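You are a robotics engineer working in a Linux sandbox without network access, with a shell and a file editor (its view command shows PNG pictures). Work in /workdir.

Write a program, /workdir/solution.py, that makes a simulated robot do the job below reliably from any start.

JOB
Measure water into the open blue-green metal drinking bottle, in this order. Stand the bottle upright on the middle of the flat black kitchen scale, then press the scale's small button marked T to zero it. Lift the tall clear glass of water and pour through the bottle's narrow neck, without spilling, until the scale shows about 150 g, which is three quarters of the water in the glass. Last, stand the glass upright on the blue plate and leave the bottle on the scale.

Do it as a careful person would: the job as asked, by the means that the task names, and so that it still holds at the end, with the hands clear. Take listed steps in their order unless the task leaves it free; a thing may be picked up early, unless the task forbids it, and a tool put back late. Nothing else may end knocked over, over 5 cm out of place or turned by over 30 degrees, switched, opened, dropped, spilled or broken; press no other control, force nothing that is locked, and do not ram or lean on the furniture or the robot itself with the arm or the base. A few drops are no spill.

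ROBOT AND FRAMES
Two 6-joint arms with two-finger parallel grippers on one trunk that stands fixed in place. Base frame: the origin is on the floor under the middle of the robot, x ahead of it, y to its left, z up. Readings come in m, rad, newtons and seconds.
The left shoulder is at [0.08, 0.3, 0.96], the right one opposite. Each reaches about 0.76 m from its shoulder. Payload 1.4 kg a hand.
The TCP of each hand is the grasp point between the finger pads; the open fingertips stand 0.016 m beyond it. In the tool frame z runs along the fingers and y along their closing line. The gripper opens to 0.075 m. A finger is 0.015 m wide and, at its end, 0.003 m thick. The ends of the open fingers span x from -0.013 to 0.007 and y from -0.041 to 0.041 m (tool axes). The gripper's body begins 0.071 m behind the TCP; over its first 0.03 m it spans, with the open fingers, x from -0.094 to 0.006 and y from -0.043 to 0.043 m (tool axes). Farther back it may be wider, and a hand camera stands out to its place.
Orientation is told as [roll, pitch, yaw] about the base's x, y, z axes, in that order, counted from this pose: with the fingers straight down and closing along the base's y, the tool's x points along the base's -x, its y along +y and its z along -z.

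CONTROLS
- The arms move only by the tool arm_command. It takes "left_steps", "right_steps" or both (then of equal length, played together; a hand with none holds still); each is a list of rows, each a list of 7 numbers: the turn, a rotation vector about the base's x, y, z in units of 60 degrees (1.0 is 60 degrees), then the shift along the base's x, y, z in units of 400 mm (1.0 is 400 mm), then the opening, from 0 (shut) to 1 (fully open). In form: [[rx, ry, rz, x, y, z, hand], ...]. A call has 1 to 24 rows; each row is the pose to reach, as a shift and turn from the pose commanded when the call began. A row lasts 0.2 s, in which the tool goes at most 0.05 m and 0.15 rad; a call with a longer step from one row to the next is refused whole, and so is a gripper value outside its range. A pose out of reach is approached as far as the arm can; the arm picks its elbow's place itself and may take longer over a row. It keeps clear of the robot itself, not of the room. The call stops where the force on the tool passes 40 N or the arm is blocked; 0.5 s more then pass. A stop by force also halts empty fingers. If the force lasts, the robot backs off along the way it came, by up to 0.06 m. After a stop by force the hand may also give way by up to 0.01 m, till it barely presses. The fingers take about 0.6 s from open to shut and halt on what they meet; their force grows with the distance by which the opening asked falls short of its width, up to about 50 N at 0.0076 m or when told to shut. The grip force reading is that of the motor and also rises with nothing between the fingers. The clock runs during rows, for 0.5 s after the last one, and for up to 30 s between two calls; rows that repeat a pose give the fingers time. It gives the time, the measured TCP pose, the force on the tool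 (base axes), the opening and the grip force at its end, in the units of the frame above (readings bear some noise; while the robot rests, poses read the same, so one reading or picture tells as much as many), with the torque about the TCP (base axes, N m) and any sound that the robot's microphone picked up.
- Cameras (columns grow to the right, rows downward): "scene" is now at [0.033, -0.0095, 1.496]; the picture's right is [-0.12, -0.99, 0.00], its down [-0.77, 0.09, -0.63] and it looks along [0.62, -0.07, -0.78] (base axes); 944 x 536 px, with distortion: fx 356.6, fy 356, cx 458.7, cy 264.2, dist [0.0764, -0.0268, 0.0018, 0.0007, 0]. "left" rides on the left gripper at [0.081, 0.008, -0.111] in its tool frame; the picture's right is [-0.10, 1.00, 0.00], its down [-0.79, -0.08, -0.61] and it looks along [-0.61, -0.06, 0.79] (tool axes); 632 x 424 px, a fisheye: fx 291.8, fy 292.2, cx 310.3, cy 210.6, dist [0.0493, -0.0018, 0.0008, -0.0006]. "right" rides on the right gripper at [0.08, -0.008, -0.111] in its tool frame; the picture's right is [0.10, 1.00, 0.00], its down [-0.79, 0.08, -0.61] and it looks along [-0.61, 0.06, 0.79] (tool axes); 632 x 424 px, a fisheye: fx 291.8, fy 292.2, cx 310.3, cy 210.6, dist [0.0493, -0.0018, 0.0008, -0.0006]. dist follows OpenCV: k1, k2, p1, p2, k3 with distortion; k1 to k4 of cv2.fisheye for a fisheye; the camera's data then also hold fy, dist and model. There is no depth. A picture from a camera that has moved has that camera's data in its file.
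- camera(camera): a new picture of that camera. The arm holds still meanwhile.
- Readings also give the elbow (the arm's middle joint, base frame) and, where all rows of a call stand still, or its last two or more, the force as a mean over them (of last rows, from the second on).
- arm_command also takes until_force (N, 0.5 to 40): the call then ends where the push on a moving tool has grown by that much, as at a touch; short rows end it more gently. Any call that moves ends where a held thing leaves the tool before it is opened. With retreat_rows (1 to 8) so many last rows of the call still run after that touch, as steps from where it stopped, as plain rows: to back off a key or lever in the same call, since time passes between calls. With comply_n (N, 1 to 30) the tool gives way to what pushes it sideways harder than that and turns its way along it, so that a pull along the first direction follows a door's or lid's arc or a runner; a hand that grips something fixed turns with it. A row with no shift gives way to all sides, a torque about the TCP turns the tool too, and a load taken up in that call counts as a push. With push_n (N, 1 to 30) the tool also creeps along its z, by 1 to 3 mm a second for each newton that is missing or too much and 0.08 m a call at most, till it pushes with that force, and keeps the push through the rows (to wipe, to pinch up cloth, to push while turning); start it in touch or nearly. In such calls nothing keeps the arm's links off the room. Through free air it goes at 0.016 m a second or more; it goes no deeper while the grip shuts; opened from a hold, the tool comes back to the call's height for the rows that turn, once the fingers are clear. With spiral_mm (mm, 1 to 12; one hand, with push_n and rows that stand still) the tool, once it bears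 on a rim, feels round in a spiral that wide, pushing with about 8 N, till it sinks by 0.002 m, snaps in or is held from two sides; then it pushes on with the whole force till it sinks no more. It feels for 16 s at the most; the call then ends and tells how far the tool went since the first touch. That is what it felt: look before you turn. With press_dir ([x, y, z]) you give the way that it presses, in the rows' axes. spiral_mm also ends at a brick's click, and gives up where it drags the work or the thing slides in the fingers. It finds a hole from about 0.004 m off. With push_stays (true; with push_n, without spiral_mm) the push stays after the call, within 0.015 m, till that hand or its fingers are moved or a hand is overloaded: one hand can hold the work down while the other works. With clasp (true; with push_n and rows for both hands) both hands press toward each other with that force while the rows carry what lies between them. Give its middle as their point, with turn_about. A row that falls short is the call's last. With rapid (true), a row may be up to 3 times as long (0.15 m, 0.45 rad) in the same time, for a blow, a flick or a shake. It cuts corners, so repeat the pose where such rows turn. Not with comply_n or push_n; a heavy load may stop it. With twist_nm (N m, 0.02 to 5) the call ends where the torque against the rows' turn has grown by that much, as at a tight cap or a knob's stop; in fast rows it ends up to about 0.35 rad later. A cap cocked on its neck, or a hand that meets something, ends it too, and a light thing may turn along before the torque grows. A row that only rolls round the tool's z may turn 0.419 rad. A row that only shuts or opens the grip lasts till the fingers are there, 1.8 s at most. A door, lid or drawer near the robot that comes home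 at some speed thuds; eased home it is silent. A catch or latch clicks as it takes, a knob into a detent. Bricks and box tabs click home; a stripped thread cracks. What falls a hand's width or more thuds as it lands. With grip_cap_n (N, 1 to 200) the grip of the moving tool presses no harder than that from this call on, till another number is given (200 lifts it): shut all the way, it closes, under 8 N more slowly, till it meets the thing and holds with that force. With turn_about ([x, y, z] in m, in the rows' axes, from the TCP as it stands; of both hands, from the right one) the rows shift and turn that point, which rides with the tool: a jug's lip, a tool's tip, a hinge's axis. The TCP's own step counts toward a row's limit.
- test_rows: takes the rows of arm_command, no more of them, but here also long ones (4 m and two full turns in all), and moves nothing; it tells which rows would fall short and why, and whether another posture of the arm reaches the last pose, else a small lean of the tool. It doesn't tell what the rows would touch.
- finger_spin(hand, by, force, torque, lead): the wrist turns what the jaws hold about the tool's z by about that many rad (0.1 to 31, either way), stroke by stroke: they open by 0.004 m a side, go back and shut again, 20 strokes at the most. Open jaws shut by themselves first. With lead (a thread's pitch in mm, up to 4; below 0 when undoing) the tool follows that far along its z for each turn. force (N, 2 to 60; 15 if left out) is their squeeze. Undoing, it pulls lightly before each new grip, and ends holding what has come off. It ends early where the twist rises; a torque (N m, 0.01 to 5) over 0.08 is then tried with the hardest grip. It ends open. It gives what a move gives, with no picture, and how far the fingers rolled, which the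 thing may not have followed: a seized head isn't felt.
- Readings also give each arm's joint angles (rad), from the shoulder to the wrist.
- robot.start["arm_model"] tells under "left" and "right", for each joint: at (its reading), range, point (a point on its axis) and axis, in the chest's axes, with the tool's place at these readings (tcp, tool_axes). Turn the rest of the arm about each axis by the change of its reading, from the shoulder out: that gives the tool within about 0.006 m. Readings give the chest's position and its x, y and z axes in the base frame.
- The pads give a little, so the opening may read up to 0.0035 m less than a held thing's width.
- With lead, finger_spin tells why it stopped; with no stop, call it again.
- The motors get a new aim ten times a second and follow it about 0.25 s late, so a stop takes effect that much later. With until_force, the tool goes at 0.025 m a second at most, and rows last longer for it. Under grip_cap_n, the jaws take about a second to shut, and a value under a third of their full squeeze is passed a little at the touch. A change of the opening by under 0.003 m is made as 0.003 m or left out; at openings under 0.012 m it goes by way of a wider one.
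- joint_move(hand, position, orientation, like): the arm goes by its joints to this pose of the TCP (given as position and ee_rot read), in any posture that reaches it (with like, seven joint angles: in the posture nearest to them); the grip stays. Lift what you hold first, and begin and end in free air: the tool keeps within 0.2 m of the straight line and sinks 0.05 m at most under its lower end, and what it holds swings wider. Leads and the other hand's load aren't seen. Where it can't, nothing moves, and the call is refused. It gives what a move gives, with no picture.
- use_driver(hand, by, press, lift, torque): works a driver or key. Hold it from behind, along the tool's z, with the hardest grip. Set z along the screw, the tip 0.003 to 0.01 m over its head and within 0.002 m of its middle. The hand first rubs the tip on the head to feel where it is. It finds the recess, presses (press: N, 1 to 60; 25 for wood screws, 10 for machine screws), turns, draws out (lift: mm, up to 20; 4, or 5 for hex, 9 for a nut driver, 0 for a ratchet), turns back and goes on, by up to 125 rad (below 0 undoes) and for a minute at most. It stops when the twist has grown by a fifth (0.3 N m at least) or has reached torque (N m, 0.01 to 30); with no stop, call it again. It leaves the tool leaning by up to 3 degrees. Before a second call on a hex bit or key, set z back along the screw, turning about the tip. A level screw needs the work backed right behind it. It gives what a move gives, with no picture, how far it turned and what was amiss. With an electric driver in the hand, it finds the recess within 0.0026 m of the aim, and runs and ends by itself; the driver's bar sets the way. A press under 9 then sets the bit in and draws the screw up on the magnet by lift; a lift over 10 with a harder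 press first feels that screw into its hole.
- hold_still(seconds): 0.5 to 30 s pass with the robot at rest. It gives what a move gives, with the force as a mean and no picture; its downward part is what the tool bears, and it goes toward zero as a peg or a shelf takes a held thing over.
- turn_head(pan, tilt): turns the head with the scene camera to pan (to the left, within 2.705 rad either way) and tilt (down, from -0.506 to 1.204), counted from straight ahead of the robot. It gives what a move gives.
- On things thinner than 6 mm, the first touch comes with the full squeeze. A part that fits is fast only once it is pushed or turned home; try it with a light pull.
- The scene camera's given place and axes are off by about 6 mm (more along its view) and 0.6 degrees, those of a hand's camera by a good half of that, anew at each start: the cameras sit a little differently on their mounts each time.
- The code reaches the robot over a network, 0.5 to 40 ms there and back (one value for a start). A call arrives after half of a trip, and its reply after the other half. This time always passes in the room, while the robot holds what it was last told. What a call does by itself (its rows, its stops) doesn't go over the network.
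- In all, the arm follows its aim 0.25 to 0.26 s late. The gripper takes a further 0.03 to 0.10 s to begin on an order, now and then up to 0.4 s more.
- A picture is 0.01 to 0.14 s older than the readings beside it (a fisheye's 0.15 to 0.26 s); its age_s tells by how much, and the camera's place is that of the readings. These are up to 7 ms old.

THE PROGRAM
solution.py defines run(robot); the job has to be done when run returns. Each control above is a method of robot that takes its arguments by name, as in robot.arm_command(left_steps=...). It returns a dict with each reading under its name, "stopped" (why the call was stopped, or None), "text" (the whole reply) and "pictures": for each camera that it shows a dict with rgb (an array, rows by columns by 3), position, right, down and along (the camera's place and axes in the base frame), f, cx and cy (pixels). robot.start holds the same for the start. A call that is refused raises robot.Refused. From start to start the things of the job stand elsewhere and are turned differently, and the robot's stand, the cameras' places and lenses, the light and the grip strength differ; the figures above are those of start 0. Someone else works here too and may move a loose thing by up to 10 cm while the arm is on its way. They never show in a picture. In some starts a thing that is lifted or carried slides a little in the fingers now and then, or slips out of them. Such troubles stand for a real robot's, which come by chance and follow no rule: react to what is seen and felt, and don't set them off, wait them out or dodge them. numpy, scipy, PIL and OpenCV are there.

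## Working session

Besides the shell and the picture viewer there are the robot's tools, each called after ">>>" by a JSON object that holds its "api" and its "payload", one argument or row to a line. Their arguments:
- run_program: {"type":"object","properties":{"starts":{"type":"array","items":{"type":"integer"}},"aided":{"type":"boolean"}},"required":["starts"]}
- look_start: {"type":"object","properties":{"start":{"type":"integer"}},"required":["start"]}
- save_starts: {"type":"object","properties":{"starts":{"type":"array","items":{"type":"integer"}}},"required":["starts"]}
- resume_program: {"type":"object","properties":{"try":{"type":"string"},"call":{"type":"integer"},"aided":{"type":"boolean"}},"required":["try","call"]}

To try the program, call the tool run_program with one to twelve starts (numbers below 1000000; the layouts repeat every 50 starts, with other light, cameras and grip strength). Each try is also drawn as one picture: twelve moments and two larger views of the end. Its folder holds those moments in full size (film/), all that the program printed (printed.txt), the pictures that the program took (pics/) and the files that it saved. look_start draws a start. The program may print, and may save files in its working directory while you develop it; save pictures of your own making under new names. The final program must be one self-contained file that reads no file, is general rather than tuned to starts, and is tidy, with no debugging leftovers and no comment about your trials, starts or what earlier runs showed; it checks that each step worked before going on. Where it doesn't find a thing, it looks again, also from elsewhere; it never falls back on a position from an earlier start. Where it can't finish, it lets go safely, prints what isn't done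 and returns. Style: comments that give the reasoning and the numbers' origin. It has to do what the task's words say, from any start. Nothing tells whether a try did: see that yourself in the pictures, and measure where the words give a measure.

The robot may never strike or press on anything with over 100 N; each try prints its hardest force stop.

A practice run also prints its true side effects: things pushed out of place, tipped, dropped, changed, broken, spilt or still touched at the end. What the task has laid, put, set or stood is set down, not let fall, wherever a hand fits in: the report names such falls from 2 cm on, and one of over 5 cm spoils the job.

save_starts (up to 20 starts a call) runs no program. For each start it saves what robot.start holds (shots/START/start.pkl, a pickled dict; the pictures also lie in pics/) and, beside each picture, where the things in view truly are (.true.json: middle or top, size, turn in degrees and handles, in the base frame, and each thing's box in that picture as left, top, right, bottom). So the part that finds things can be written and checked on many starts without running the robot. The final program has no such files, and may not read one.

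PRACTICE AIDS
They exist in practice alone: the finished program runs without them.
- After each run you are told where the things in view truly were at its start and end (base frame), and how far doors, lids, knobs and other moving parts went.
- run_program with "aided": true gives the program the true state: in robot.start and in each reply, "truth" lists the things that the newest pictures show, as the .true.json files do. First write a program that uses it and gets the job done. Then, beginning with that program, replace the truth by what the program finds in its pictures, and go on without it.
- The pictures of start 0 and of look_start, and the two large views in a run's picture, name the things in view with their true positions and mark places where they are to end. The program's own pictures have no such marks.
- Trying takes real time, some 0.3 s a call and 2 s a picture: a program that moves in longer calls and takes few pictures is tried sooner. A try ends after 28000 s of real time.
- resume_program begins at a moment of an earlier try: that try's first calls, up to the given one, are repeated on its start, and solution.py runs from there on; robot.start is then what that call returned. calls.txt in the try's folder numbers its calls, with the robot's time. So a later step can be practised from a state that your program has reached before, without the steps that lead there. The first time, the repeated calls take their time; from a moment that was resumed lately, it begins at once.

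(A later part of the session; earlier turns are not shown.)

```bash
cd /workdir && cat src/f_job.py
```

```text
# ---------------------------------------------------------------- the job

GRAMS = 150
HEAD_POSES = ((0, 0.8), (0.35, 0.9), (-0.35, 0.9), (0, 0.6), (0, 1.05))
WORKTOP = np.array([0.6, 0, COUNTER]), (0.32, 0.55)  # middle and half sizes of what the arms can reach
PITCH = 8 * DEG  # nearly level for reach, yet steep enough to keep the hand's camera off the worktop
CLEARANCE = 0.03  # under what is carried: more than the arm's error and sag, and little to fall
FLOW = 9.3 / DEG  # grams that leave the glass for each rad of tilt, between 65 and 85 degrees


class Job:
    def __init__(self, robot):
        self.robot = robot
        self.left, self.right = Arm(robot, 'left'), Arm(robot, 'right')
        self.things = [kind(np.full(3, np.nan)) for kind in (Scale, Plate, Bottle, Glass)]
        self.scale, self.plate, self.bottle, self.glass = self.things
        self.bases = {self.bottle: self.scale, self.glass: self.plate}
        self.head_mount = None
        self.home = None  # where the load was taken from
        self.zeroed, self.grams = False, 0
        self.extra_height = 0  # of the lip over the mouth

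    # ------------------------------------------------------------ seeing

    def scene(self):
        return View(self.robot.camera(camera='scene')['pictures']['scene'], None, self.head_mount or Pose())

    def survey(self):
        """Find all four things afresh, if need be with the head turned other ways."""
        missing = list(self.things)
        for pan, tilt in HEAD_POSES:
            self.robot.turn_head(pan=pan, tilt=tilt)
            view, seen = self.scene(), []
            for thing in list(missing):
                base = self.bases.get(thing)
                on_base = base and base not in missing and thing.locate(view, base.point(base.seat), (0.07, 0.07))
                if on_base or thing.locate(view, *WORKTOP):
                    missing.remove(thing)
                    seen.append(thing)
            if seen and not self.head_mount:  # the things' known sizes correct the camera's stated height and tilt
                stated = view.lens
                slack = {thing: [0.05, 0.05] + thing.slack[2:] for thing in seen}
                fit([(view, thing) for thing in seen], {view: [0.006] * 3 + [0.01] * 3, **slack}, (4, 3, 2, 2))
                self.head_mount = stated.inverse() * view.lens
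            note('survey', view, seen, [t.dbg for t in self.things])  #DBG
            if not missing:
                break
        if (pan, tilt) != HEAD_POSES[0]:
            self.robot.turn_head(pan=HEAD_POSES[0][0], tilt=HEAD_POSES[0][1])
        for thing in missing:
            thing.p = np.full(3, np.nan)
        if missing:
            raise Trouble(f'the {missing[0].name} is not to be seen standing')

    def follow(self, thing):
        """See with the head whether a thing is still 'there', was 'moved' (it is then followed) or is 'hidden'."""
        view = self.scene()
        share, twin = thing.search(view, thing.p, (0.13, 0.13))
        note('follow', view, [twin], thing.dbg)  #DBG
        if size(twin.p - thing.p) < 0.012 and share > 0.3:  # a hand may cover half of it
            return 'there'
        if share < thing.least:
            return 'hidden'
        thing.become(twin)
        return 'moved'

    def expect(self, thing):
        if self.follow(thing) == 'moved':
            raise Trouble(f'the {thing.name} was moved')

    def sight(self, arm, thing, others, span):
        """Learn from the hand's camera where the hand is beside a thing; the others steady the fit.

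        span is how many pixels the picture may be off, and so also how far the last estimate is trusted.
        """
        view, others = arm.look(), copy.deepcopy(others)
        view.aim([thing], span)
        slack = {view: [min(0.012, 0.0004 * span)] * 3 + [min(0.03, 0.001 * span)] * 3,
                 **{other: 0.3 * np.array(other.slack) for other in others}}
        shares = fit([(view, each) for each in [thing] + others], slack, (12, 10, 7, 5, 3, 2, 2)[2 * (span < 20):])
        if shares[0] < thing.least:  #DBG
            note('LOST', view, [thing] + others, shares, arm)  #DBG
        if shares[0] < thing.least:
            raise Trouble(f'the {arm.side} hand does not see the {thing.name} where it should be')
        arm.learn(view)
        note('sight', view, [thing] + others, shares, arm)  #DBG

    def weigh(self):
        """The grams on the display, as the left hand sees them."""
        for _ in range(3):
            view = self.left.look()
            grams = read_display(view, self.scale)
            note('weigh', view, [self.scale], [-1 if grams is None else grams], self.right if self.right.load else None, True)  #DBG
            if grams is not None:
                return grams
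        raise Trouble('the display cannot be read')

    # ------------------------------------------------------------ taking and setting down

    def pick(self, arm, thing):
        """Take a standing thing from the side and lift it clear."""
        def stand_off(yaw, back):
            return Pose(thing.p + (thing.grip_height + 0.2 * back) * UP - back * heading(yaw), attitude(yaw, PITCH))

        def cost(yaw):
            poses = [stand_off(yaw, back) for back in (0, 0.06, 0.12)]
            return abs(yaw - straight) + sum(arm.strain(pose) + crowding(pose, others) for pose in poses)

        others = [other for other in self.things if other is not thing]
        straight = arm.toward(thing.p)
        yaw = min(straight + np.arange(-75, 76, 15) * DEG, key=cost)
        print('pick', thing.name, 'yaw off', round((yaw - straight) / DEG), 'cost', round(cost(yaw), 2))  #DBG
        # The first halt is far enough off to spare a thing that was meanwhile moved toward the hand.
        arm.jaws = 1.0
        arm.travel(stand_off(yaw, 0.16 if arm.strain(stand_off(yaw, 0.16)) < 1 else 0.12))
        self.expect(thing)
        landmarks = [self.bottle] if thing is self.glass else []
        self.sight(arm, thing, landmarks, 60)
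        for back, span in ((0.115, 24), (0.075, 16), (0.04, 12)):
            arm.go(stand_off(yaw, back), 0.003)
            if back > 0.1:
                self.expect(thing)
            self.sight(arm, thing, landmarks, span)
        arm.go(stand_off(yaw, 0.03), 0.002)
        arm.go(stand_off(yaw, 0), 0.002)
        arm.grip(0.0)
        if abs(arm.reading('opening') - 2 * thing.radius) > 0.005:
            raise Trouble(f'the fingers missed the {thing.name}')
        # The pads centre it between them.
        self.home = Pose(thing.p, turn(yaw * UP))
        hold = arm.pose().inverse() * self.home
        axis = unit(hold.R[:, 2] * [1, 0, 1])
        arm.hold = Pose(hold.p * [1, 0, 1], np.array([np.cross(Y, axis), Y, axis]).T)
        arm.load, arm.width = thing, arm.reading('opening')
        arm.step()  # takes up the weight
        arm.go(self.home.shifted(CLEARANCE * UP), 0.008)

    def let_go(self, arm, place):
        """Lower the load till it stands at the place, hand its weight over, and only then open."""
        arm.sink(place, 2)
        arm.load = None
        arm.step()
        arm.grip(1.0)

    def place(self, thing):
        """Where a thing is to stand: on its base's middle, or just short of it where the right arm's reach ends."""
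        base = self.bases[thing]
        seat = base.point(base.seat)
        # Reaching high over the bottle takes some 5 cm of the range.
        reach, most = (0.69, 0.018) if thing is self.bottle else (0.73, 0.032)
        short = np.clip(size((seat - self.right.shoulder)[:2]) - reach, 0, most)
        return seat - short * heading(self.right.toward(seat))

    def stand(self, arm):
        """Stand the load on its base."""
        thing, base = arm.load, self.bases[arm.load]
        self.follow(base)
        for _ in range(3):
            yaw = arm.toward(self.place(thing))
            place = Pose(self.place(thing), turn(yaw * UP))
            over = place.shifted(CLEARANCE * UP - 0.01 * heading(yaw))  # the arm reaches less far up there
            if thing.p[2] < over.p[2] - 0.008:  # rise before crossing the base's edge
                arm.go(Pose(thing.p * [1, 1, 0] + over.p[2] * UP, turn(bearing(thing.R[:, 0]) * UP)), 0.008)
            arm.go(over, 0.006)
            if self.follow(base) == 'there':
                arm.go(place.shifted(0.015 * UP), 0.005)
                if size(arm.miss(place)[0][:2]) > 0.015:
                    raise Trouble(f'the {base.name} is out of reach')
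                return self.let_go(arm, place)
        raise Trouble(f'the {base.name} is not to be seen under the hand')

    def clear(self):
        """Put back what a hand still holds and take both hands out of the way."""
        for arm in (self.right, self.left):
            if arm.load:
                with contextlib.suppress(Trouble):
                    arm.go(self.home.shifted(CLEARANCE * UP), 0.006)
                    self.let_go(arm, self.home)
            if arm.load:  # the way back is barred: stand it where it is
                with contextlib.suppress(Trouble):
                    self.let_go(arm, Pose(arm.load.p * [1, 1, 0] + COUNTER * UP, self.home.R))
            if not arm.parked and not arm.load:
                with contextlib.suppress(Trouble):
                    if arm.jaws < 1:
                        arm.grip(1.0)
                    arm.back_off()
                    arm.park()

    # ------------------------------------------------------------ the scale

    def press_button(self):
        """Press T with the tips of the shut left fingers."""
        arm, tip = self.left, np.array([0.002, 0, 0.016])
        button = self.scale.point(self.scale.button)

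        def over(R, height):
            return Pose(button + height * UP - R @ tip, R)

        def cost(choice):
            yaw, down, roll = choice
            R = attitude(straight + yaw, down, roll)
            return (abs(yaw) + abs(down - 55 * DEG) + 0.2 * abs(roll) + 2 * arm.strain(over(R, 0.05))
                    + 2 * crowding(over(R, 0), [self.bottle, self.glass]))

        straight = arm.toward(button)
        yaw, down, roll = choice = min(itertools.product(np.array([-20, 0, 20]) * DEG, np.arange(25, 66, 5) * DEG,
                                                         np.arange(-90, 91, 45) * DEG), key=cost)
        print('press', np.array(choice) / DEG, round(cost(choice), 2))  #DBG
        R, back = attitude(straight + yaw, down, roll), -heading(straight + yaw)
        arm.jaws = 0.0
        arm.travel(over(R, 0.07).shifted(0.07 * back))
        self.expect(self.scale)
        for height, behind, span in ((0.055, 0.02, 60), (0.035, 0, 24), (0.018, 0, 12)):
            arm.go(over(R, height).shifted(behind * back), 0.003)
            self.sight(arm, self.scale, [self.bottle], span)
        arm.sink(over(R, 0), 5)
        arm.go(over(R, 0.04).shifted(0.01 * back))
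        arm.travel(over(R, 0.09).shifted(0.08 * back), 0.02)

    def watch(self):
        """Hold the left camera where it reads the display, with the fingers well under the pouring hand."""
        arm = self.left
        line = arm.toward(self.bottle.p)
        lens = self.bottle.p * [1, 1, 0] + (COUNTER + 0.19) * UP - 0.265 * heading(line + 8 * DEG)
        # Rolled on its side, the camera's wide angle runs upright and it looks 37 degrees left of the fingers.
        R = attitude(line - 30 * DEG, 18 * DEG, -90 * DEG)
        target = Pose(lens - R @ arm.mount.p, R)
        print('watch', round(arm.strain(target), 2))  #DBG
        arm.jaws = 0.0
        arm.travel(target, 0.01)
        self.sight(arm, self.bottle, [self.scale], 60)

    def zero(self):
        self.press_button()
        self.watch()
        if self.weigh() > 1:
            raise Trouble('the scale did not go to zero')
        self.zeroed = True

    # ------------------------------------------------------------ pouring

    def slid(self):
        """How far the glass hangs lower in the fingers than it was taken."""
        return self.right.hold.inverse().p[2] - self.glass.grip_height

    def pour_pose(self, yaw, spin, tilt):
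        """The glass's pose at a tilt to the left. Its lip comes over the mouth by 56 degrees, before water runs.

        The hand is swung round the glass's axis by spin: one way lifts the lower finger's root off the
        bottle, the other gains reach. The lip's height keeps that finger about 8 mm off the neck. The lip
        stops short of the mouth's middle by about what the stream is thrown forward.
        """
        R = turn(yaw * UP) @ turn(-tilt * X) @ turn(spin * UP)
        far, late = ramp(tilt, 56 * DEG, 25 * DEG), ramp(tilt, 57 * DEG, 82 * DEG)
        early_height, late_height = (np.interp(spin / DEG, (-15, 0, 25), row) for row in ((0.043, 0.029, 0.023),
                                                                                          (0.027, 0.019, 0.016)))
        height = (1 - late) * early_height + late * late_height + 0.5 * max(self.slid(), 0) + self.extra_height
        lip = (self.bottle.point((self.bottle.height + height) * UP) - 0.08 * far * heading(yaw)
               - (0.004 + 0.002 * late + 0.085 * far) * heading(yaw + 90 * DEG))
        return Pose(lip - R @ (self.glass.radius * heading(90 * DEG - spin) + self.glass.height * UP), R)

    def pour(self):
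        """Bring the glass to the bottle, pour, and set it upright again beside the bottle."""
        arm = self.right

        def cost(choice):
            tools = [self.pour_pose(straight + choice[0], choice[1], tilt * DEG) * arm.hold.inverse() for tilt in (57, 82)]
            return abs(choice[0]) + 2 * (25 * DEG - choice[1]) + sum(map(arm.strain, tools))

        def approach(tilt, within, span):
            arm.go(pose(tilt * DEG), within)
            if self.slid() > 0.015:  # the rim would be too near the fingers to keep them off the bottle
                raise Trouble('the glass slid in the fingers')
            self.sight(arm, self.bottle, [self.scale], span)

        self.expect(self.bottle)
        straight = arm.toward(self.bottle.p)
        swing, spin = choice = min(itertools.product(np.arange(-10, 21, 5) * DEG, np.arange(-15, 26, 5) * DEG), key=cost)
        print('pour', np.array(choice) / DEG, round(cost(choice), 2))  #DBG
        pose = functools.partial(self.pour_pose, straight + swing, spin)
        arm.go(Pose(pose(0).p * [1, 1, 0] + (COUNTER + CLEARANCE) * UP, pose(0).R))
        full, before = self.glass.shape[0], self.grams
        # Water runs once its level surface reaches the lip.
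        onset = np.arctan((self.glass.height - full) / self.glass.bore) if not before else 64 * DEG + before / FLOW
        try:
            for tilt, span in ((0, 60), (25, 24), (45, 16)):
                approach(tilt, 0.006, span)
            for _ in range(4):
                approach(57, 0.003, 12)
                if size(arm.miss(pose(57 * DEG))[0]) < 0.004:
                    break
            else:
                raise Trouble('the lip does not come to rest over the mouth')
            self.tip(pose, onset)
        finally:
            for tilt in (55, 30, 0):
                if arm.load and self.glass.tilt > tilt * DEG:
                    arm.go(pose(tilt * DEG), 0.012, stride=0.15)
        self.account(self.weigh())  # with the glass away, nothing but the water weighs
        self.extra_height += 0.004  # if that is too little, the glass may have weighed on the bottle

    def account(self, grams):
        """Book a reading: what the bottle has gained, the glass has lost."""
        self.glass.shape[0] -= (grams - self.grams) * 1e-6 / (np.pi * self.glass.bore ** 2)
        self.grams = grams

    def tip(self, pose, onset):
        """Tilt on in small steps till the display shows the amount."""
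        arm, tilt, before = self.right, 57 * DEG, self.grams
        while self.grams < GRAMS - 3:
            if tilt < onset - 3 * DEG:
                tilt += 3 * DEG
            else:
                tilt += min(2 * DEG, 0.9 * (GRAMS - self.grams) / FLOW)
            if tilt > 90 * DEG or (tilt - onset) * FLOW > self.grams - before + 80:
                raise Trouble('the scale does not show the water that should have run')
            arm.step(*arm.miss(pose(tilt)))
            print(f' tilt {tilt / DEG:.1f}/{self.glass.tilt / DEG:.1f} miss{arm.miss(pose(tilt))[0] * 1000}', end=' ')  #DBG
            arm.check_grip()
            self.account(self.weigh())
            # Stream and display lag by some 30 g, so the last third is poured step by step with a wait.
            if self.grams > GRAMS - 60 and tilt > onset - 3 * DEG:
                with contextlib.suppress(Trouble):  # the hand's shadow may hide the bottle's edges
                    self.sight(arm, self.bottle, [self.scale], 6)
                for _ in range(6):
                    time.sleep(0.3)
                    last = self.grams
                    self.account(self.weigh())
                    if self.grams - last < 3:
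                        break

    # ------------------------------------------------------------ the steps in their order

    def prepare(self):
        """Take both hands up and back, where they neither hide nor threaten anything."""
        for arm in (self.left, self.right):
            if not arm.mount:
                pose = arm.pose()
                arm.travel(Pose([0.25, pose.p[1], COUNTER + 0.12], pose.R), 0.04)
                arm.park()
                arm.calibrate()

    def placed(self, thing):
        return size(thing.p - self.place(thing)) < (0.015 if thing is self.bottle else 0.025)

    def undone(self):
        steps = (('stand the bottle on the scale', self.placed(self.bottle)),
                 ('zero the scale', self.zeroed),
                 (f'pour {GRAMS} g', self.grams >= GRAMS - 5),
                 ('stand the glass on the blue plate', self.placed(self.glass)))
        return [step for step, done in steps if not done]

    def work(self):
        """Do the next steps, up to where a hand has set something down."""
        if not self.placed(self.bottle):
            self.pick(self.left, self.bottle)
            return self.stand(self.left)
        if not self.zeroed:
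            self.zero()
        elif self.grams < GRAMS - 5:
            self.watch()
            self.grams = self.weigh()
        self.pick(self.right, self.glass)
        for _ in range(3):
            if self.grams < GRAMS - 5:
                self.pour()
        self.stand(self.right)


def run(robot):
    job = Job(robot)
    for _ in range(12):
        try:
            job.prepare()
            job.survey()
            if not job.undone():
                return print(f'Done: the scale shows {job.grams} g.')
            job.work()
        except (Trouble, robot.Refused) as trouble:
            print(f'Trouble: {trouble}.')
            TROUBLES.append(1)  #DBG
        job.clear()
        if len(TROUBLES) >= MAX_TROUBLES: break  #DBG
    print('Not done:', ', '.join(job.undone()))
```

```bash
cd /workdir && cat src/a_vision.py src/z_dev.py build.py
```

```text
"""Weigh 150 g of water from a glass into a bottle.

The left hand stands the bottle on the scale, zeroes the scale and then watches the pour; the right
hand pours and stands the glass on the blue plate. The motors misread a hand's place by about a
centimetre, so every exact move is steered by fitting known outlines to the cameras' pictures.
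Lengths are in m, angles in rad, and everything is in the base frame unless a comment says otherwise.
"""
import contextlib
import copy
import functools
import itertools
import time

import cv2
import numpy as np
from scipy.spatial.transform import Rotation

X, Y, UP = np.eye(3)
DEG = np.pi / 180
COUNTER = 0.91  # standard height of a kitchen worktop; touch gives the last millimetres


class Trouble(Exception):
    """A step did not work out."""


# ---------------------------------------------------------------- geometry

def turn(vector):
    return cv2.Rodrigues(np.asarray(vector, float))[0]


def unturn(matrix):
    return Rotation.from_matrix(matrix).as_rotvec()


def size(vector):
    return float(np.linalg.norm(vector))


def unit(v):
    return v / (np.linalg.norm(v, axis=-1, keepdims=True) + 1e-12)


def ramp(x, zero, one):
    return np.clip((x - zero) / (one - zero), 0, 1)


def heading(angle):
    return np.stack([np.cos(angle), np.sin(angle), np.zeros_like(angle)], -1)


def bearing(v):
    return np.arctan2(v[..., 1], v[..., 0])


def attitude(yaw, down, roll=0.0):
    """Tool axes for fingers that point along yaw and down; unrolled, the camera hangs below."""
    return turn(yaw * UP) @ turn(down * Y) @ turn(roll * X) @ turn(90 * DEG * Y)


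class Pose:
    """A place and axes, and for things of uncertain size some shape numbers."""

    def __init__(self, p=(0, 0, 0), R=np.eye(3)):
        self.p, self.R, self.shape = np.array(p, float), np.array(R, float), np.zeros(0)

    def __mul__(self, other):
        return Pose(self.point(other.p), self.R @ other.R)

    def inverse(self):
        return Pose(-self.R.T @ self.p, self.R.T)

    def point(self, local):
        return np.asarray(local) @ self.R.T + self.p

    def shifted(self, by):
        return Pose(self.p + by, self.R)

    def become(self, other):
        self.p, self.R = other.p.copy(), other.R.copy()

    def nudge(self, d):
        self.p, self.R, self.shape = self.p + d[:3], turn(d[3:6]) @ self.R, self.shape + d[6:]

    @property
    def tilt(self):
        return np.arccos(np.clip(self.R[2, 2], -1, 1))


# ---------------------------------------------------------------- pictures

def sample(image, uv):
    """The image's values at the pixels uv, which may have any shape."""
    flat = uv.astype(np.float32).reshape(-1, 2)
    grid = np.pad(flat, ((0, -len(flat) % 512), (0, 0))).reshape(-1, 512, 2)
    out = cv2.remap(image, grid, None, cv2.INTER_LINEAR, borderMode=cv2.BORDER_REPLICATE)
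    return out.reshape((-1,) + image.shape[2:])[:len(flat)].reshape(uv.shape[:-1] + image.shape[2:])


def camera_pose(picture):
    u, _, vt = np.linalg.svd(np.array([picture['right'], picture['down'], picture['along']]).T)
    return Pose(picture['position'], u @ vt)


class View(Pose):
    """A picture. Its pose is that of the camera's carrier; mount leads from there to the lens."""

    def __init__(self, picture, carrier=None, mount=Pose()):
        carrier = carrier or camera_pose(picture)
        super().__init__(carrier.p, carrier.R)
        self.mount = mount
        self.focal = np.array([picture['f'], picture.get('fy', picture['f'])])
        self.centre = np.array([picture['cx'], picture['cy']])
        self.dist, self.fisheye = picture['dist'], picture['model'] == 'fisheye'
        # Worktop and walls fill the brighter part of every picture: scaling them to one grey
        # takes out the light's strength and the camera's colour cast.
        rgb = picture['rgb'].astype(np.float32)
        grey = rgb.mean(2)
        low, high = np.percentile(grey, [65, 92])
        self.rgb = (rgb * 180 / np.median(rgb[(grey >= low) & (grey <= high)], 0)).astype(np.float32)
        r, g, b = np.moveaxis(cv2.GaussianBlur(self.rgb, (0, 0), 0.8), 2, 0)
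        grey, total = (r + g + b) / 3, r + g + b + 40  # the 40 keeps dark grain from passing as colour
        self.maps = {'teal': ramp((np.minimum(g, b) - r) / total, 0.04, 0.10) * ramp(g / (b + 1), 0.66, 0.74),
                     'blue': ramp((b - g) / total, 0.06, 0.12) * ramp(b, 50, 80),
                     'dark': ramp(grey, 135, 55),
                     'light': ramp(grey, 70, 120)}
        self.usable = np.ones(grey.shape, np.float32)
        cv2.rectangle(self.usable, (0, 0), grey.shape[::-1], 0, 8)
        if self.fisheye:  # its corners are black
            v, u = np.indices(grey.shape)
            self.usable[np.hypot(u - self.centre[0], v - self.centre[1]) > 318] = 0

    @property
    def lens(self):
        return self * self.mount

    def project(self, points):
        """Pixels of points, by OpenCV's two lens models."""
        x, y, z = np.moveaxis(self.lens.inverse().point(points), -1, 0)
        k = self.dist
        if self.fisheye:
            r = np.hypot(x, y) + 1e-12
            t = np.minimum(np.arctan2(r, z), 1.5)
            gain = t * np.polyval([k[3], k[2], k[1], k[0], 1], t * t) / r
            return np.stack([x * gain, y * gain], -1) * self.focal + self.centre
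        x, y = x / np.maximum(z, 1e-3), y / np.maximum(z, 1e-3)
        r2 = np.minimum(x * x + y * y, 3)
        gain = np.polyval([k[4], k[1], k[0], 1], r2)
        return np.stack([x * gain + 2 * k[2] * x * y + k[3] * (r2 + 2 * x * x),
                         y * gain + 2 * k[3] * x * y + k[2] * (r2 + 2 * y * y)], -1) * self.focal + self.centre

    def trace(self, thing):
        """Each visible part of a thing's outline: number, colour, point numbers, points, pixels, normals."""
        eye = thing.inverse().point(self.lens.p)
        for part, (colour, (points, tangents, outward, shown)) in enumerate(thing.outline(eye)):
            points = thing.point(points)
            uv = self.project(points)
            along, out = (self.project(points + 1e-4 * d @ thing.R.T) - uv for d in (tangents, outward))
            normals = unit(along[:, ::-1] * [1, -1])
            normals *= np.where((out * normals).sum(1) < 0, -1, 1)[:, None]
            keep = np.flatnonzero(shown & (sample(self.usable, uv) > 0.9))
            if len(keep):
                yield part, colour, keep, points[keep], uv[keep], normals[keep]

    def edges(self, colour, uv, normals, reach):
        """Offset and weight of the best edge within reach pixels along each normal."""
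        line = uv[:, None] + normals[:, None] * np.arange(-reach - 3, reach + 4)[:, None]
        across = normals[:, None, ::-1] * [-1, 1]
        rgb = sum(sample(self.rgb, line + k * across) for k in (-1, 0, 1)) / 3
        if colour == 'line':  # a thin line that is darker than both its sides
            g = np.log(rgb.mean(-1) + 20)
            sharp = np.maximum(0, (g[:, :-4] + g[:, 4:]) / 2 - g[:, 2:-2])
            score = ramp(np.minimum(g[:, :-4], g[:, 4:]) - g[:, 2:-2], 0.02, 0.25)[:, 1:-1] + 0.1 * sharp[:, 1:-1]
        else:  # a sharp step with the colour inside and not outside
            sharp = np.linalg.norm(rgb[:, 3:-1] - rgb[:, 1:-3], axis=-1)
            m = sample(self.maps[colour], line)
            step = 0.75 * (m[:, :-6] + m[:, 1:-5] - m[:, 5:-1] - m[:, 6:])
            score = np.clip(step, 0, 1) * 1.3 * sharp[:, 1:-1] / (sharp[:, 1:-1] + 25)
        score = score * ((sharp[:, 1:-1] >= sharp[:, :-2]) & (sharp[:, 1:-1] >= sharp[:, 2:]))
        steps = np.arange(-reach, reach + 1)
        row, best = np.arange(len(uv)), np.argmax(score * (1 - 0.4 * (steps / reach) ** 2), 1)
        a, b, c = (sharp[row, best + k] for k in range(3))
        offset = steps[best] + np.clip(0.5 * (c - a) / np.maximum(2 * b - a - c, 1e-6), -0.5, 0.5)
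        weight = np.minimum(score[row, best], 1) * (sample(self.usable, uv + normals * offset[:, None]) > 0.9)
        return offset, np.where(weight > 0.15, weight, 0)

    def contrast(self, colour, inside, outside):
        """How well pairs of pixels straddle a border of this colour, from 0 to 1."""
        step = sample(self.maps[colour], inside) - sample(self.maps[colour], outside)
        return np.maximum(step, 0) * sample(self.usable, inside) * sample(self.usable, outside)

    def aim(self, things, span):
        """Turn the view about its lens, by up to span pixels, till the outlines meet most borders."""
        shifts = grid(span, span, 2)[:, :2]
        score = np.zeros(len(shifts))
        for thing in things:
            for _, colour, _, _, uv, normals in self.trace(thing):
                if colour in self.maps:
                    at = uv + shifts[:, None]
                    score += self.contrast(colour, at - 4 * normals, at + 4 * normals).sum(1)
        du, dv = shifts[np.argmax(score * (1 - 0.15 * (shifts ** 2).sum(1) / span ** 2))] / self.focal
        self.become(self.lens * Pose(R=turn([dv, -du, 0])) * self.mount.inverse())

    def hide(self, points):
        """Leave out what lies behind the convex body with these corners."""
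        hull = cv2.convexHull(np.round(self.project(points)).astype(np.int32))
        cv2.fillConvexPoly(self.usable, hull, 0)


def grid(half_x, half_y, step):
    x, y = np.meshgrid(*(np.arange(-half, half + step / 2, step) for half in (half_x, half_y)))
    return np.stack([x.ravel(), y.ravel(), np.zeros(x.size)], -1)


def fit(pairs, slack, reaches=(10, 7, 5, 4, 3, 2, 2)):
    """Move views and things till the outlines of the (view, thing) pairs lie on the pictures' edges.

    slack gives, for each that may move, how unsure its place, turn and shape are. This is a robust
    Gauss-Newton fit that looks for edges within fewer and fewer pixels. It returns for each pair the
    share of the outline that was found.
    """
    sigma = np.concatenate(list(slack.values()))
    first = dict(zip(slack, np.cumsum([0] + [len(s) for s in slack.values()])))
    moved = np.zeros(len(sigma))
    for reach in reaches:
        rows = []
        for number, (view, thing) in enumerate(pairs):
            for part, colour, keep, points, uv, normals in view.trace(thing):
                slope = np.stack([((view.project(points + 1e-5 * e) - uv) * normals).sum(1) / 1e-5
                                  for e in (X, Y, UP)], 1)
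                jacobian = np.zeros((len(points), len(sigma)))
                for body, sign in ((view, -1), (thing, 1)):
                    if body in slack:
                        jacobian[:, first[body]:first[body] + 6] = sign * np.c_[slope, np.cross(points - body.p, slope)]
                for k in range(len(slack.get(thing, ())) - 6):
                    thing.shape[k] += 1e-6
                    changed = thing.outline(thing.inverse().point(view.lens.p))[part][1][0][keep]
                    thing.shape[k] -= 1e-6
                    jacobian[:, first[thing] + 6 + k] = ((thing.point(changed) - points) * slope).sum(1) / 1e-6
                rows.append((jacobian * sigma, *view.edges(colour, uv, normals, reach), np.full(len(uv), number)))
        if not rows:
            return [0.0] * len(pairs)
        jacobian, offset, weight, owner = map(np.concatenate, zip(*rows))
        step = np.zeros(len(sigma))
        for width in (1, 0.5, 0.3, 0.2):  # edges that the rest disagrees with count less and less
            w = weight / (1 + ((offset - jacobian @ step) / max(0.6, width * reach)) ** 2) ** 2
            step = np.linalg.solve(jacobian.T @ (jacobian * w[:, None]) + np.eye(len(sigma)),
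                                   jacobian.T @ (w * offset) - moved)
        moved += step
        for body, s in slack.items():
            body.nudge(np.pad((step * sigma)[first[body]:first[body] + len(s)], (0, 6 + len(body.shape) - len(s))))
    found = (weight > 0) & (np.abs(offset - jacobian @ step) < 1.2)
    return [found[owner == number].sum() / max(20, (owner == number).sum()) for number in range(len(pairs))]




# ================================================================ development only
import pickle, traceback, os, time
np.set_printoptions(precision=1, suppress=True, linewidth=200)
NOTES, CALLS, STEPS, TROUBLES, MAX_TROUBLES, T0 = [], [], [], [], 4, time.time()
LOG = open('notes.txt', 'w')
def print(*a, **k):
    import builtins
    builtins.print(*a, **k, file=LOG)
    if str(a[0]).startswith(('Trouble', 'Done', 'Not done', 'Trace', 'calls')) or 'STOPPED' in str(a[0]): builtins.print(*a, **k)
    LOG.flush()
NAMES = {'bottle': 'drinking bottle', 'glass': 'tall glass', 'scale': 'kitchen scale', 'blue plate': 'side plate'}
def _pack(r):
    r = dict(r)
    if r.get('pictures'):
        r['pictures'] = {k: {**p, 'rgb': cv2.imencode('.png', p['rgb'], [cv2.IMWRITE_PNG_COMPRESSION, 1])[1]} for k, p in r['pictures'].items()}
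    return r
def _unpack(r):
    r = dict(r)
    if r.get('pictures'):
        r['pictures'] = {k: {**p, 'rgb': cv2.imdecode(p['rgb'], 1)} for k, p in r['pictures'].items()}
    return r
def true_foot(thing, call=-1):
    c = [t for t in (CALLS[call][2].get('truth') or []) if t['name'] == NAMES.get(getattr(thing, 'name', ''))]
    if not c: return None
    t = min(c, key=lambda t: size(np.array(t['centre']) - thing.p))
    return np.array(t['centre']), t.get('tilt')
def note(tag, view, things, shares, arm=None, brief=False):
    k = max(i for i, c in enumerate(CALLS) if c[0] == 'camera')
    NOTES.append(dict(tag=tag, call=k, cam=CALLS[k][1]['camera'], carrier=(view.p.copy(), view.R.copy()), mount=(view.mount.p, view.mount.R),
                      things=[(type(t).__name__, t.p.copy(), t.R.copy(), t.shape.copy()) for t in things],
                      hold=(arm.hold.p, arm.hold.R) if arm is not None and arm.hold is not None else None))
    o = f'{len(NOTES) - 1} c{k} {tag} ' + str([s if isinstance(s, list) else round(float(s), 2) for s in shares]).replace(' ', '')
    if arm is not None and not brief: o += f' err{arm.error[:3] * 1000}{arm.error[3:] / DEG}'
    if arm is not None and arm.load:
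        arm.load.become(arm.pose() * arm.hold)
        things = [t for t in things if t is not arm.load][:0 if brief else 1] + [arm.load]
    for t in things:
        tr = true_foot(t, k)
        if tr: o += f' {t.name[:2]}{(t.point(t.height / 2 * UP) - tr[0]) * 1000}' + (f't{t.tilt / DEG:.1f}/{tr[1]}' if tr[1] or t.tilt > .005 else '')
    if tag == 'grip': o += f' {getattr(things[-1], "dbg", "")}'
    LOG.write(o.replace('[ ', '[').replace('  ', ' ').replace('  ', ' ') + '\n')
class Recorder:
    def __init__(self, robot, old=None, upto=0):
        self.robot, self.old, self.upto = robot, old, upto
        self.Refused = robot.Refused if robot else KeyError
        self.start = _unpack(old[0][2]) if old else robot.start
        CALLS.append(('start', {}, _pack(self.start)))
    def __getattr__(self, name):
        def call(**kw):
            k = len(CALLS)
            if k <= self.upto:
                assert self.old[k][0] == name, (k, self.old[k][0], name)
                CALLS.append(self.old[k]); return _unpack(self.old[k][2])
            t0 = time.time(); r = getattr(self.robot, name)(**kw); r['wall'] = time.time() - t0
            CALLS.append((name, kw, _pack(r)))
            if r.get('stopped'): print(f'c{k} STOPPED', r['stopped'])
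            return r
        return call
_run = run
def run(robot):
    old, upto = None, 0
    if REPLAY: old, upto = pickle.load(open(f'/workdir/runs/{REPLAY[0]}/log.pkl', 'rb'))['calls'], REPLAY[1]
    try: _run(Recorder(robot, old, upto))
    except SystemExit: pass
    except Exception: print(traceback.format_exc()[-700:])
    finally:
        pickle.dump(dict(calls=CALLS, notes=NOTES, steps=STEPS), open('log.pkl', 'wb')); print('calls', len(CALLS), 'wall', round(sum(c[2].get('wall', 0) for c in CALLS)), 'began', time.strftime('%H:%M:%S', time.gmtime(T0)), 'ended', time.strftime('%H:%M:%S', time.gmtime()))
import glob,sys
src=''.join(open(f).read() for f in sorted(glob.glob('/workdir/src/[a-y]_*.py')))
if sys.argv[1:]==['final']:
    src=''.join(l for l in src.splitlines(True) if '#DBG' not in l)
else:
    src+=''.join(open(f).read() for f in sorted(glob.glob('/workdir/src/z*.py')))+f"REPLAY = {(sys.argv[1],int(sys.argv[2])) if sys.argv[1:] else None}\n"
open('/workdir/solution.py','w').write(src);compile(src,'s','exec');print(len(src.splitlines()),'lines')
```

```bash
cd /workdir && cat src/b_things.py src/c_display.py; ls dev runs; cat dev/lag2.py dev/blk.py dev/calls.py
```

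```text
# ---------------------------------------------------------------- the things' outlines
# An outline is a list of (colour, [points, tangents, outward directions, shown]) in the thing's own
# frame, for an eye in that frame. The sizes were measured on the things themselves.

CORNERS = np.array([(1, 1, 0), (-1, 1, 0), (-1, -1, 0), (1, -1, 0)])


def joined(pieces):
    return [np.concatenate(column) for column in zip(*pieces)]


def stroke(a, b, outward, count, shown=True):
    share = (np.arange(count)[:, None] + 0.5) / count
    return a + (b - a) * share, np.tile(unit(b - a), (count, 1)), np.tile(outward, (count, 1)), np.full(count, shown)


def polygon(corners, step):
    """The border of a level polygon whose corners run anticlockwise."""
    corners = np.array(corners)
    return joined(stroke(a, b, np.cross(unit(b - a), UP), max(1, round(size(b - a) / step)))
                  for a, b in zip(corners, np.roll(corners, -1, 0)))


def circle(radius, height, count):
    out = heading((np.arange(count) + 0.5) * 2 * np.pi / count)
    return radius * out + height * UP, np.cross(UP, out), out, np.ones(count, bool)


def lathe(profile, eye, counts):
    """The silhouette of a turned shape; profile runs (radius, height) from the foot's middle to the top's."""
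    profile = np.array(profile)
    run = np.diff(profile, axis=0)
    normal = unit(run[:, ::-1] * [1, -1])
    pieces = []
    for k, count in enumerate(counts, 1):  # where the line of sight grazes each cone
        (radius, height), (nr, nh) = profile[k], normal[k]
        cosine = (nr * radius - nh * (eye[2] - height)) / (nr * np.hypot(*eye[:2]) + 1e-12)
        for side in (-1, 1):
            plane = np.array([heading(bearing(eye) + side * np.arccos(np.clip(cosine, -1, 1))), UP])
            pieces.append(stroke(profile[k] @ plane, profile[k + 1] @ plane, normal[k] @ plane, count, abs(cosine) < 1))
    for k in range(1, len(run)):  # where a convex rim has one face toward the eye and one away
        points, tangents, out, _ = circle(*profile[k], 48)
        faces = [nr * out + nh * UP for nr, nh in normal[k - 1:k + 1]]
        seen = [((eye - points) * face).sum(1) > 0 for face in faces]
        convex = run[k - 1, 0] * run[k, 1] > run[k - 1, 1] * run[k, 0]
        pieces.append((points, tangents, faces[0] + faces[1], (seen[0] != seen[1]) & convex))
    return joined(pieces)


class Thing(Pose):
    """Something on the worktop; its origin is the middle of its foot."""
    yaws = ()  # turns worth trying in a search; none for round things
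    slack = [0.01, 0.01, 0, 0, 0, 0]  # how far a fit may move it while it stands

    def scan(self, view, middle, half):
        """Spots round the middle, and at each the best yaw and how well the outline meets borders."""
        spots, eye = middle + grid(*half, 0.01), view.lens.p
        parts = [(colour, points[shown][::2], unit(outward[shown][::2]))
                 for colour, (points, _, outward, shown) in self.outline(eye - middle)]
        best, best_yaw = np.zeros(len(spots)), np.zeros(len(spots))
        # A round thing's silhouette turns with the line of sight.
        for yaw in self.yaws or [bearing(spots - eye) - bearing(middle - eye)]:
            ahead = np.broadcast_to(heading(yaw), spots.shape)[:, None]
            left = np.cross(UP, ahead)
            score = 0
            for colour, points, outward in parts:
                pair = [view.project(spots[:, None] + q[:, :1] * ahead + q[:, 1:2] * left + q[:, 2:] * UP)
                        for q in (points - 0.008 * outward, points + 0.008 * outward)]
                score = score + view.contrast(colour, *pair).mean(1)
            best, best_yaw = np.maximum(score, best), np.where(score > best, yaw, best_yaw)
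        return spots, best_yaw, best

    def search(self, view, middle, half):
        """The share of outline found at the best place within half (along x and y) of the middle, and a twin there."""
        spots, yaws, score = self.scan(view, middle, half)
        trials = []
        for _ in range(5):
            k = np.argmax(score)
            score[np.linalg.norm(spots - spots[k], axis=1) < 0.025] = -1
            trial = type(self)(spots[k], turn(yaws[k] * UP))
            trial.shape = self.shape.copy()
            trials.append((fit([(view, trial)], {trial: trial.slack}, (7, 5, 4, 3, 2, 2))[0], trial))
        share, best = max(trials, key=lambda trial: trial[0])
        self.dbg = sorted(round(float(t[0]), 2) for t in trials if size(t[1].p - best.p) > .02 or t[1] is best)[::-1][:2]  #DBG
        return share, best

    def locate(self, view, middle, half):
        """Go to the place that a search finds. Tells whether there is one."""
        share, twin = self.search(view, middle, half)
        if share >= self.least:
            self.become(twin)
            self.shape = twin.shape
        return share >= self.least


class Bottle(Thing):
    name, radius, height, least = 'bottle', 0.0337, 0.195, 0.45
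    grip_height = 0.12  # on the straight body, above the centre of mass
    weight = 1.2  # in N; empty, it shows 124 g on the scale

    def slide(self, view):
        return 0

    def outline(self, eye):
        profile = [(0, 0), (0.030, 0), (0.032, 0.0025), (0.0337, 0.008), (0.0336, 0.149), (0.031, 0.1633),
                   (0.0269, 0.1715), (0.0228, 0.1776), (0.0223, self.height), (0, self.height)]
        return [('teal', lathe(profile, eye, (1, 1, 24, 2, 2, 1, 3)))]


class Glass(Thing):
    """Clear glass hardly shows. The water in it looks dark, and from above the rim is a thin line."""
    name, radius, height, least = 'glass', 0.031, 0.15, 0.55
    grip_height = 0.106  # just high enough for the camera under the hand to clear the worktop
    floor, bore = 0.014, 0.029
    slack = Thing.slack + [0.01]

    def __init__(self, *pose):
        super().__init__(*pose)
        self.shape = np.array([0.09])  # the water's level; this one is 200 ml

    @property
    def weight(self):
        return 2.3 + 9810 * np.pi * self.bore ** 2 * (self.shape[0] - self.floor)  # the walls hold 94 ml of glass

    def outline(self, eye):
        level = self.shape[0]
        if eye[2] < 0.3:
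            return [('dark', lathe([(0, self.floor), (0.0285, self.floor), (0.0292, level), (0, level)], eye, (20,)))]
        # From above, the water's sides merge with its shadow; the far edge of its surface stays clear.
        points, tangents, out, _ = circle(0.0292, level, 40)
        return [('dark', (points, tangents, out, out @ unit(eye * [1, 1, 0]) < 0.1)),
                ('line', circle(self.radius, self.height, 48))]

    def scan(self, view, middle, half):
        """Seen in the plane of its rim, the glass is a thin dark circle, with dark water under it."""
        step = 0.002
        spots = middle + grid(*half, step)
        plane = sample(view.rgb.mean(2), view.project(spots + self.height * UP))
        plane = np.log(plane + 20).reshape(-1, round(2 * half[0] / step) + 1)
        score = 0
        for x, y, _ in circle(1 / step, 0, 32)[0]:
            inner, on, outer = (cv2.warpAffine(plane, np.array([[1, 0, -r * x], [0, 1, -r * y]]), plane.shape[::-1],
                                               borderMode=cv2.BORDER_REPLICATE)
                                for r in self.radius + np.array([-0.004, 0, 0.004]))
            score = score + ramp(np.minimum(inner, outer) - on, 0, 0.08)
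        water = sum(sample(view.maps['dark'], view.project(spots + self.shape[0] * share * UP)) for share in (0.4, 0.9))
        return spots, np.zeros(len(spots)), score.ravel() * np.minimum(water, 1)

    def slide(self, view):
        """How far along its axis the rim, a faint bright or dark line, shows from where it should."""
        offsets = np.arange(-0.04, 0.0121, 0.0005)
        points, tangents, _, _ = circle(0.0302, self.height, 96)
        points = self.point(points + offsets[:, None, None] * UP)
        uv = view.project(points)
        along = unit(view.project(points + 1e-4 * tangents @ self.R.T) - uv)
        across, grey = along[..., ::-1] * [1, -1], np.log(view.rgb.mean(2) + 20)
        a, b, c = (sum(sample(grey, uv + i * across + k * along) for k in (-1.5, 0, 1.5)) / 3 for i in (-2, 0, 2))
        ridge = ramp(np.maximum(np.minimum(b - a, b - c), np.minimum(a - b, c - b)), 0, 0.04)
        score = np.average(ridge, 1, across[..., 1] ** 2)  # the rim's sides say nothing about a slide
        self.dbg = round(float(score.max()), 2), round(float(score[np.abs(offsets) < 0.0015].max()), 2), float(round(offsets[np.argmax(score)] * 1000, 1))  #DBG
        # Clutter behind the glass scores too, so a new place has to beat the old one clearly.
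        return offsets[np.argmax(score)] if score.max() > max(0.4, score[np.abs(offsets) < 0.0015].max() + 0.15) else 0


class Plate(Thing):
    name, radius, height, least = 'blue plate', 0.0997, 0.02, 0.45
    seat = np.array([0, 0, 0.006])

    def outline(self, eye):
        return [('blue', circle(self.radius, self.height, 48))]


class Scale(Thing):
    """Its x runs from the display to the far end."""
    name, radius, height, least = 'scale', 0.11, 0.018, 0.45
    yaws = tuple(np.arange(-40, 41, 8) * DEG)
    slack = [0.01, 0.01, 0, 0, 0, 0.1]
    seat = np.array([0.018, 0, 0.018])  # the middle of the pan
    button = np.array([-0.086, -0.055, 0.021])
    display = np.array([-0.086, 0, 0.0185])

    def outline(self, eye):
        corners = [sign * [0.089, 0.0647, 0] + 0.02 * heading((k + share) * np.pi / 2) + self.height * UP
                   for k, sign in enumerate(CORNERS) for share in np.linspace(0, 1, 5)]
        body = polygon(corners, 0.008)
        body[0][((eye - body[0]) * body[2]).sum(1) > 0, 2] = 0.012  # on the near side the deck's lower edge shows
        return [('dark', body), ('light', polygon(self.display + CORNERS * [0.0125, 0.0304, 0], 0.004))]


class Fingers(Pose):
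    """The fingers' dark outline in the tool frame."""
    # Up the inner edge, over the tip and down the outer edge; y counts from the pad.
    edge = np.array([(-0.0405, 0, -0.035), (-0.0109, 0, 0.0094), (-0.0001, 0, 0.017), (0.0035, 0.0014, 0.017),
                     (0.0066, 0.0021, 0.0111), (0.0073, 0.0059, -0.014), (0.0079, 0.016, -0.0393)])
    root = np.array([(0.008, 0.03, -0.06), (-0.06, 0, -0.07)])

    def __init__(self, opening):
        super().__init__()
        self.opening = opening

    def hulls(self):
        return [(np.r_[self.edge, self.root] + self.opening / 2 * Y) * [1, side, 1] for side in (-1, 1)]

    def outline(self, eye):
        pieces = []
        for side, q in zip((-1, 1), self.hulls()):
            outward = [-side * Y] * 2 + [X + UP] + [side * Y] * 3
            pieces += map(stroke, q[:-1], q[1:], outward, (10, 4, 1, 3, 5, 10))
        return [('dark', joined(pieces))]

# ---------------------------------------------------------------- the scale's display

# The display's type: 10 columns to a digit, in cells of 1.2 x 1.45 mm.
TYPE = """\
    ++         +        ++        ++          ++    +++++++     ++     ++++  ++    ++++      ++++
  ######    ####+    +######+  +######+     +###   ########   ######+ +########  +######+  +######
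 ##+  ##+  #####+   +##+  ### +##+  ###     ####   ##+       ###  +#+       ###  ##+  +##  ##+  ###
 ##   +##  +  ##+    +    +##       +##    ##+##   ##        ##            +##   ##   +## +##   +##   ########
 ##   +##     ##+         ##+      +##    ##  ##   ######+  +##+###+       ##    +##++##  +##   +##  ###  +###
+##   +##     ##+       +###     ####    ##   ##  +###+#### +#######+     ##+     #####+   ###++###  ##+   ###
+##   +##     ##+      ###+        +##+ +#+   ##        +## +##   +##    +##     ##+  ###   #######  ##    ###
+##   +##     ##      ###           +## #########+       ## +##   +##    ##+    ###   +##+      +## +##    ##+
 ##   ##+     ##     ##+      ###   ### +++++###+ +##   ###  ##   ###   +##     ###   +##+ #+   ##+  ##+  +##+
 #######   ######## #########  #######+      +##  +#######   +######    ###     +#######+  #######   +#######+
  +###+   +######## +#######+   +###+        +#+    +###+     +###+     +#+       +####     +###+      +++ ##+
                                                                                                      +    ##+
                                                                                                     ########
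                                                                                                       +##+"""


@functools.cache
def numeral(grams):
    """The ink of a reading, centred on 56 x 21 mm at two pixels to the mm."""
    ink = np.array([[' +#'.index(c) for c in row.ljust(111)] for row in TYPE.splitlines()], np.float32)
    digits = [ink[:, 10 * int(digit):][:, :10] for digit in str(grams)]
    line = np.hstack(digits + [0 * ink[:, :5], ink[:, 100:]])
    wide, high = np.array([2.4, 2.9]) * (0.928 if grams > 99 else 1)  # three digits are shrunk to fit
    place = np.array([[wide, 0, 56 - wide * (line.shape[1] - 1) / 2], [0, high, 21 - high * 6.5]])
    return cv2.GaussianBlur(cv2.warpAffine(line, place, (113, 43)), (0, 0), 0.8)


class Display(Pose):
    def outline(self, eye):
        return [('light', polygon(CORNERS * [0.0125, 0.0304, 0], 0.002))]


def read_display(view, scale):
    """The grams that the scale shows, or None where they cannot be made out."""
    display = Display(scale.point(scale.display), scale.R)
    view.aim([display], 20)
    if fit([(view, display)], {display: [0.005] * 3 + [0.05] * 3}, (8, 5, 3, 2, 2))[0] < 0.6:
        return None
    x, y = np.mgrid[23:-24:-1, 58:-59:-1] * 0.0005
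    grey = sample(view.rgb.mean(2), view.project(display.point(np.stack([x + 0.0004, y, 0 * x], -1))))
    ink = 1 - grey / cv2.GaussianBlur(cv2.dilate(grey, np.ones((11, 11))), (0, 0), 3)  # shadows divide out
    scores = [cv2.matchTemplate(ink, numeral(grams), cv2.TM_CCOEFF_NORMED).max() for grams in range(300)]
    read_display.dbg = np.sort(scores)[::-1][:2]  #DBG
    return int(np.argmax(scores)) if max(scores) > 0.8 else None


dev:
__pycache__
band.py
blk.py
blk2.py
blk3.py
blk4.py
blk5.py
cal1.py
calls.py
cam.py
clear2.py
col.py
ctl.py
disp.py
exp_fric.py
fing.py
fing2.py
fing3.py
glyph.py
glyphs.pkl
kin.py
lag.py
lag2.py
lib.py
lip.py
mkfont.py
mont.py
ov.py
reach.py
rect.py
rim.py
rim2.py
show.py
sol_014.py
sysid.py
t_disp.py
t_hold.py
t_mask.py
t_plan.py
t_rim.py
t_survey.py
tau.py
things.py
vis.py

runs:
003_start0
004_start0
005_start0
006_start0
007_start0
008_start1
009_start1
010_start1
011_start0
011_start2
012_start1
012_start3
012_start4
012_start5
013_start1
014_start0
014_start32
014_start4
014_start6
015_start0
016_start0
017_start0
018_start0
019_start0
import sys;sys.path.insert(0,'/workdir/dev')
from blk import *
def track(L,side,k0):
    st=L['calls'][0][2];K=Kin(st['arm_model'][side],np.array(st['chest position']));cp=None
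    W={s[0]:s for s in L['steps']}
    for k,(n,kw,r) in enumerate(L['calls']):
        if side+'_steps' not in kw or k<k0: continue
        p,R,q=rp(r,side);row=np.array(kw[side+'_steps'][-1])
        if cp is None: cp,cR=p.copy(),R.copy();pq=q;continue
        cp=cp+row[3:6]*.4;cR=turn(row[:3]*60*DEG)@cR
        fp,fR,P,A=K.fk(q);qc,e,m=K.ik(cp+fp-p,cR@R.T@fR,q);J=np.vstack([np.cross(A,fp-P).T,A.T])
        w=W[k][2];nom=w*J[2]/np.array([80,80,80,80,10,10,10]);I=[0,1,3,4,5,6]
        yield k,f"w{w:.1f} q{np.round(q[I],2)} mv{np.round((q-pq)[I]*1000)} dq{np.round((qc-q)[I]*1000)} nom{np.round(nom[I[1:]]*1000)} fke{np.round((fp-p)*1000)} {size(unturn(fR@R.T))/DEG:.1f} ang {size(unturn(cR@R.T))/DEG:.1f}".replace('.  ',' ').replace('. ',' ').replace('  ',' ').replace('  ',' ');pq=q
if __name__=='__main__':
    np.set_printoptions(precision=2)
    for k,s in track(load(sys.argv[1]),sys.argv[2],int(sys.argv[3])):
        if k<int(sys.argv[4]): print(k,s)
import sys;sys.path.insert(0,'/workdir/dev')
from show import *
from kin import Kin
def rp(r,side): return np.array(r[side+'_position']),Rotation.from_euler('xyz',r[side+'_ee_rot']).as_matrix()@np.diag([-1,1,-1]),np.array(r[side+'_joint angles'])
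def episodes(L,side='right'):
    st=L['calls'][0][2];K=Kin(st['arm_model'][side],np.array(st['chest position']))
    cp=None;out=[];prev=None
    for k,(n,kw,r) in enumerate(L['calls']):
        if side+'_steps' not in kw: continue
        rows=np.array(kw[side+'_steps']);row=rows[-1];p,R,q=rp(r,side)
        if prev is not None and prev[3]>0.5 and row[6]==0 and 0.05<r[side+'_opening']<0.07:   # grasp
            cp,cR=prev[0].copy(),prev[1].copy()
        if cp is not None:
            cp=cp+row[3:6]*.4;cR=turn(row[:3]*60*DEG)@cR
            fp,fR,_,_=K.fk(q)
            qc,e,m=K.ik(cp+fp-p,cR@R.T@fR,q)
            out.append(dict(k=k,lag=cp-p,ang=unturn(cR@R.T),dq=qc-q,q=q,row=row,stopped=r['stopped'],n=len(rows),moved=p-prev[0],e=e,clock=r['clock'],F=r[side+'_contact_force'],M=r[side+'_moment'],rows=rows))
            if r['stopped'] or row[6]>0: cp=None
        prev=(p,R,q,row[6])
    return out
if __name__=='__main__':
  for run in sys.argv[1:]:
    O=episodes(load(run));print(run)
    for i,o in enumerate(O):
        if o['stopped'] or any(x['stopped'] for x in O[i+1:i+3]):
            print(o['k'],'n',o['n'],'d',np.round(o['row'][3:6]*400).astype(int),'|lag|',round(size(o['lag'])*1000),'ang',round(size(o['ang'])/DEG,1),'dq',np.round(o['dq'][[0,1,3,4,5,6]]*1000).astype(int),'q',np.round(o['q'][[1,3,4,5,6]],2),'e',round(o['e']*1000),(o['stopped'] or '')[32:55])
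    G=[o for o in O if not o['stopped']]
    print(' max ok: lag',round(max(size(o['lag']) for o in G)*1000),'ang',round(max(size(o['ang']) for o in G)/DEG,1),'dq',np.round(np.abs([o['dq'] for o in G]).max(0)*1000))
import sys;sys.path.insert(0,'/workdir/dev')
from show import *
def dump(L,a,b,side='right',name='tall glass'):
    for k in range(a,min(b,len(L['calls']))):
        n,kw,r=L['calls'][k]
        if side+'_steps' not in kw: print(k,n,kw.get('camera',''));continue
        row=np.array(kw[side+'_steps'][-1]);T=[t for t in r.get('truth',[]) if t['name']==name]
        print(k,r['clock'],'n',len(kw[side+'_steps']),'d',np.round(row[3:6]*400).astype(int),np.round(row[:3]*60,1),'p',np.round(np.array(r[side+'_position'])*1000).astype(int),'q',np.round(r[side+'_joint angles'],2)[[0,1,3,4,5,6]],'F',np.round(r[side+'_contact_force']).astype(int),r[side+'_opening'],(T[0]['centre'],T[0].get('tilt')) if T else '',(r['stopped'] or '')[15:60])
if __name__=='__main__': dump(load(sys.argv[1]),int(sys.argv[2]),int(sys.argv[3]),*sys.argv[4:])
```

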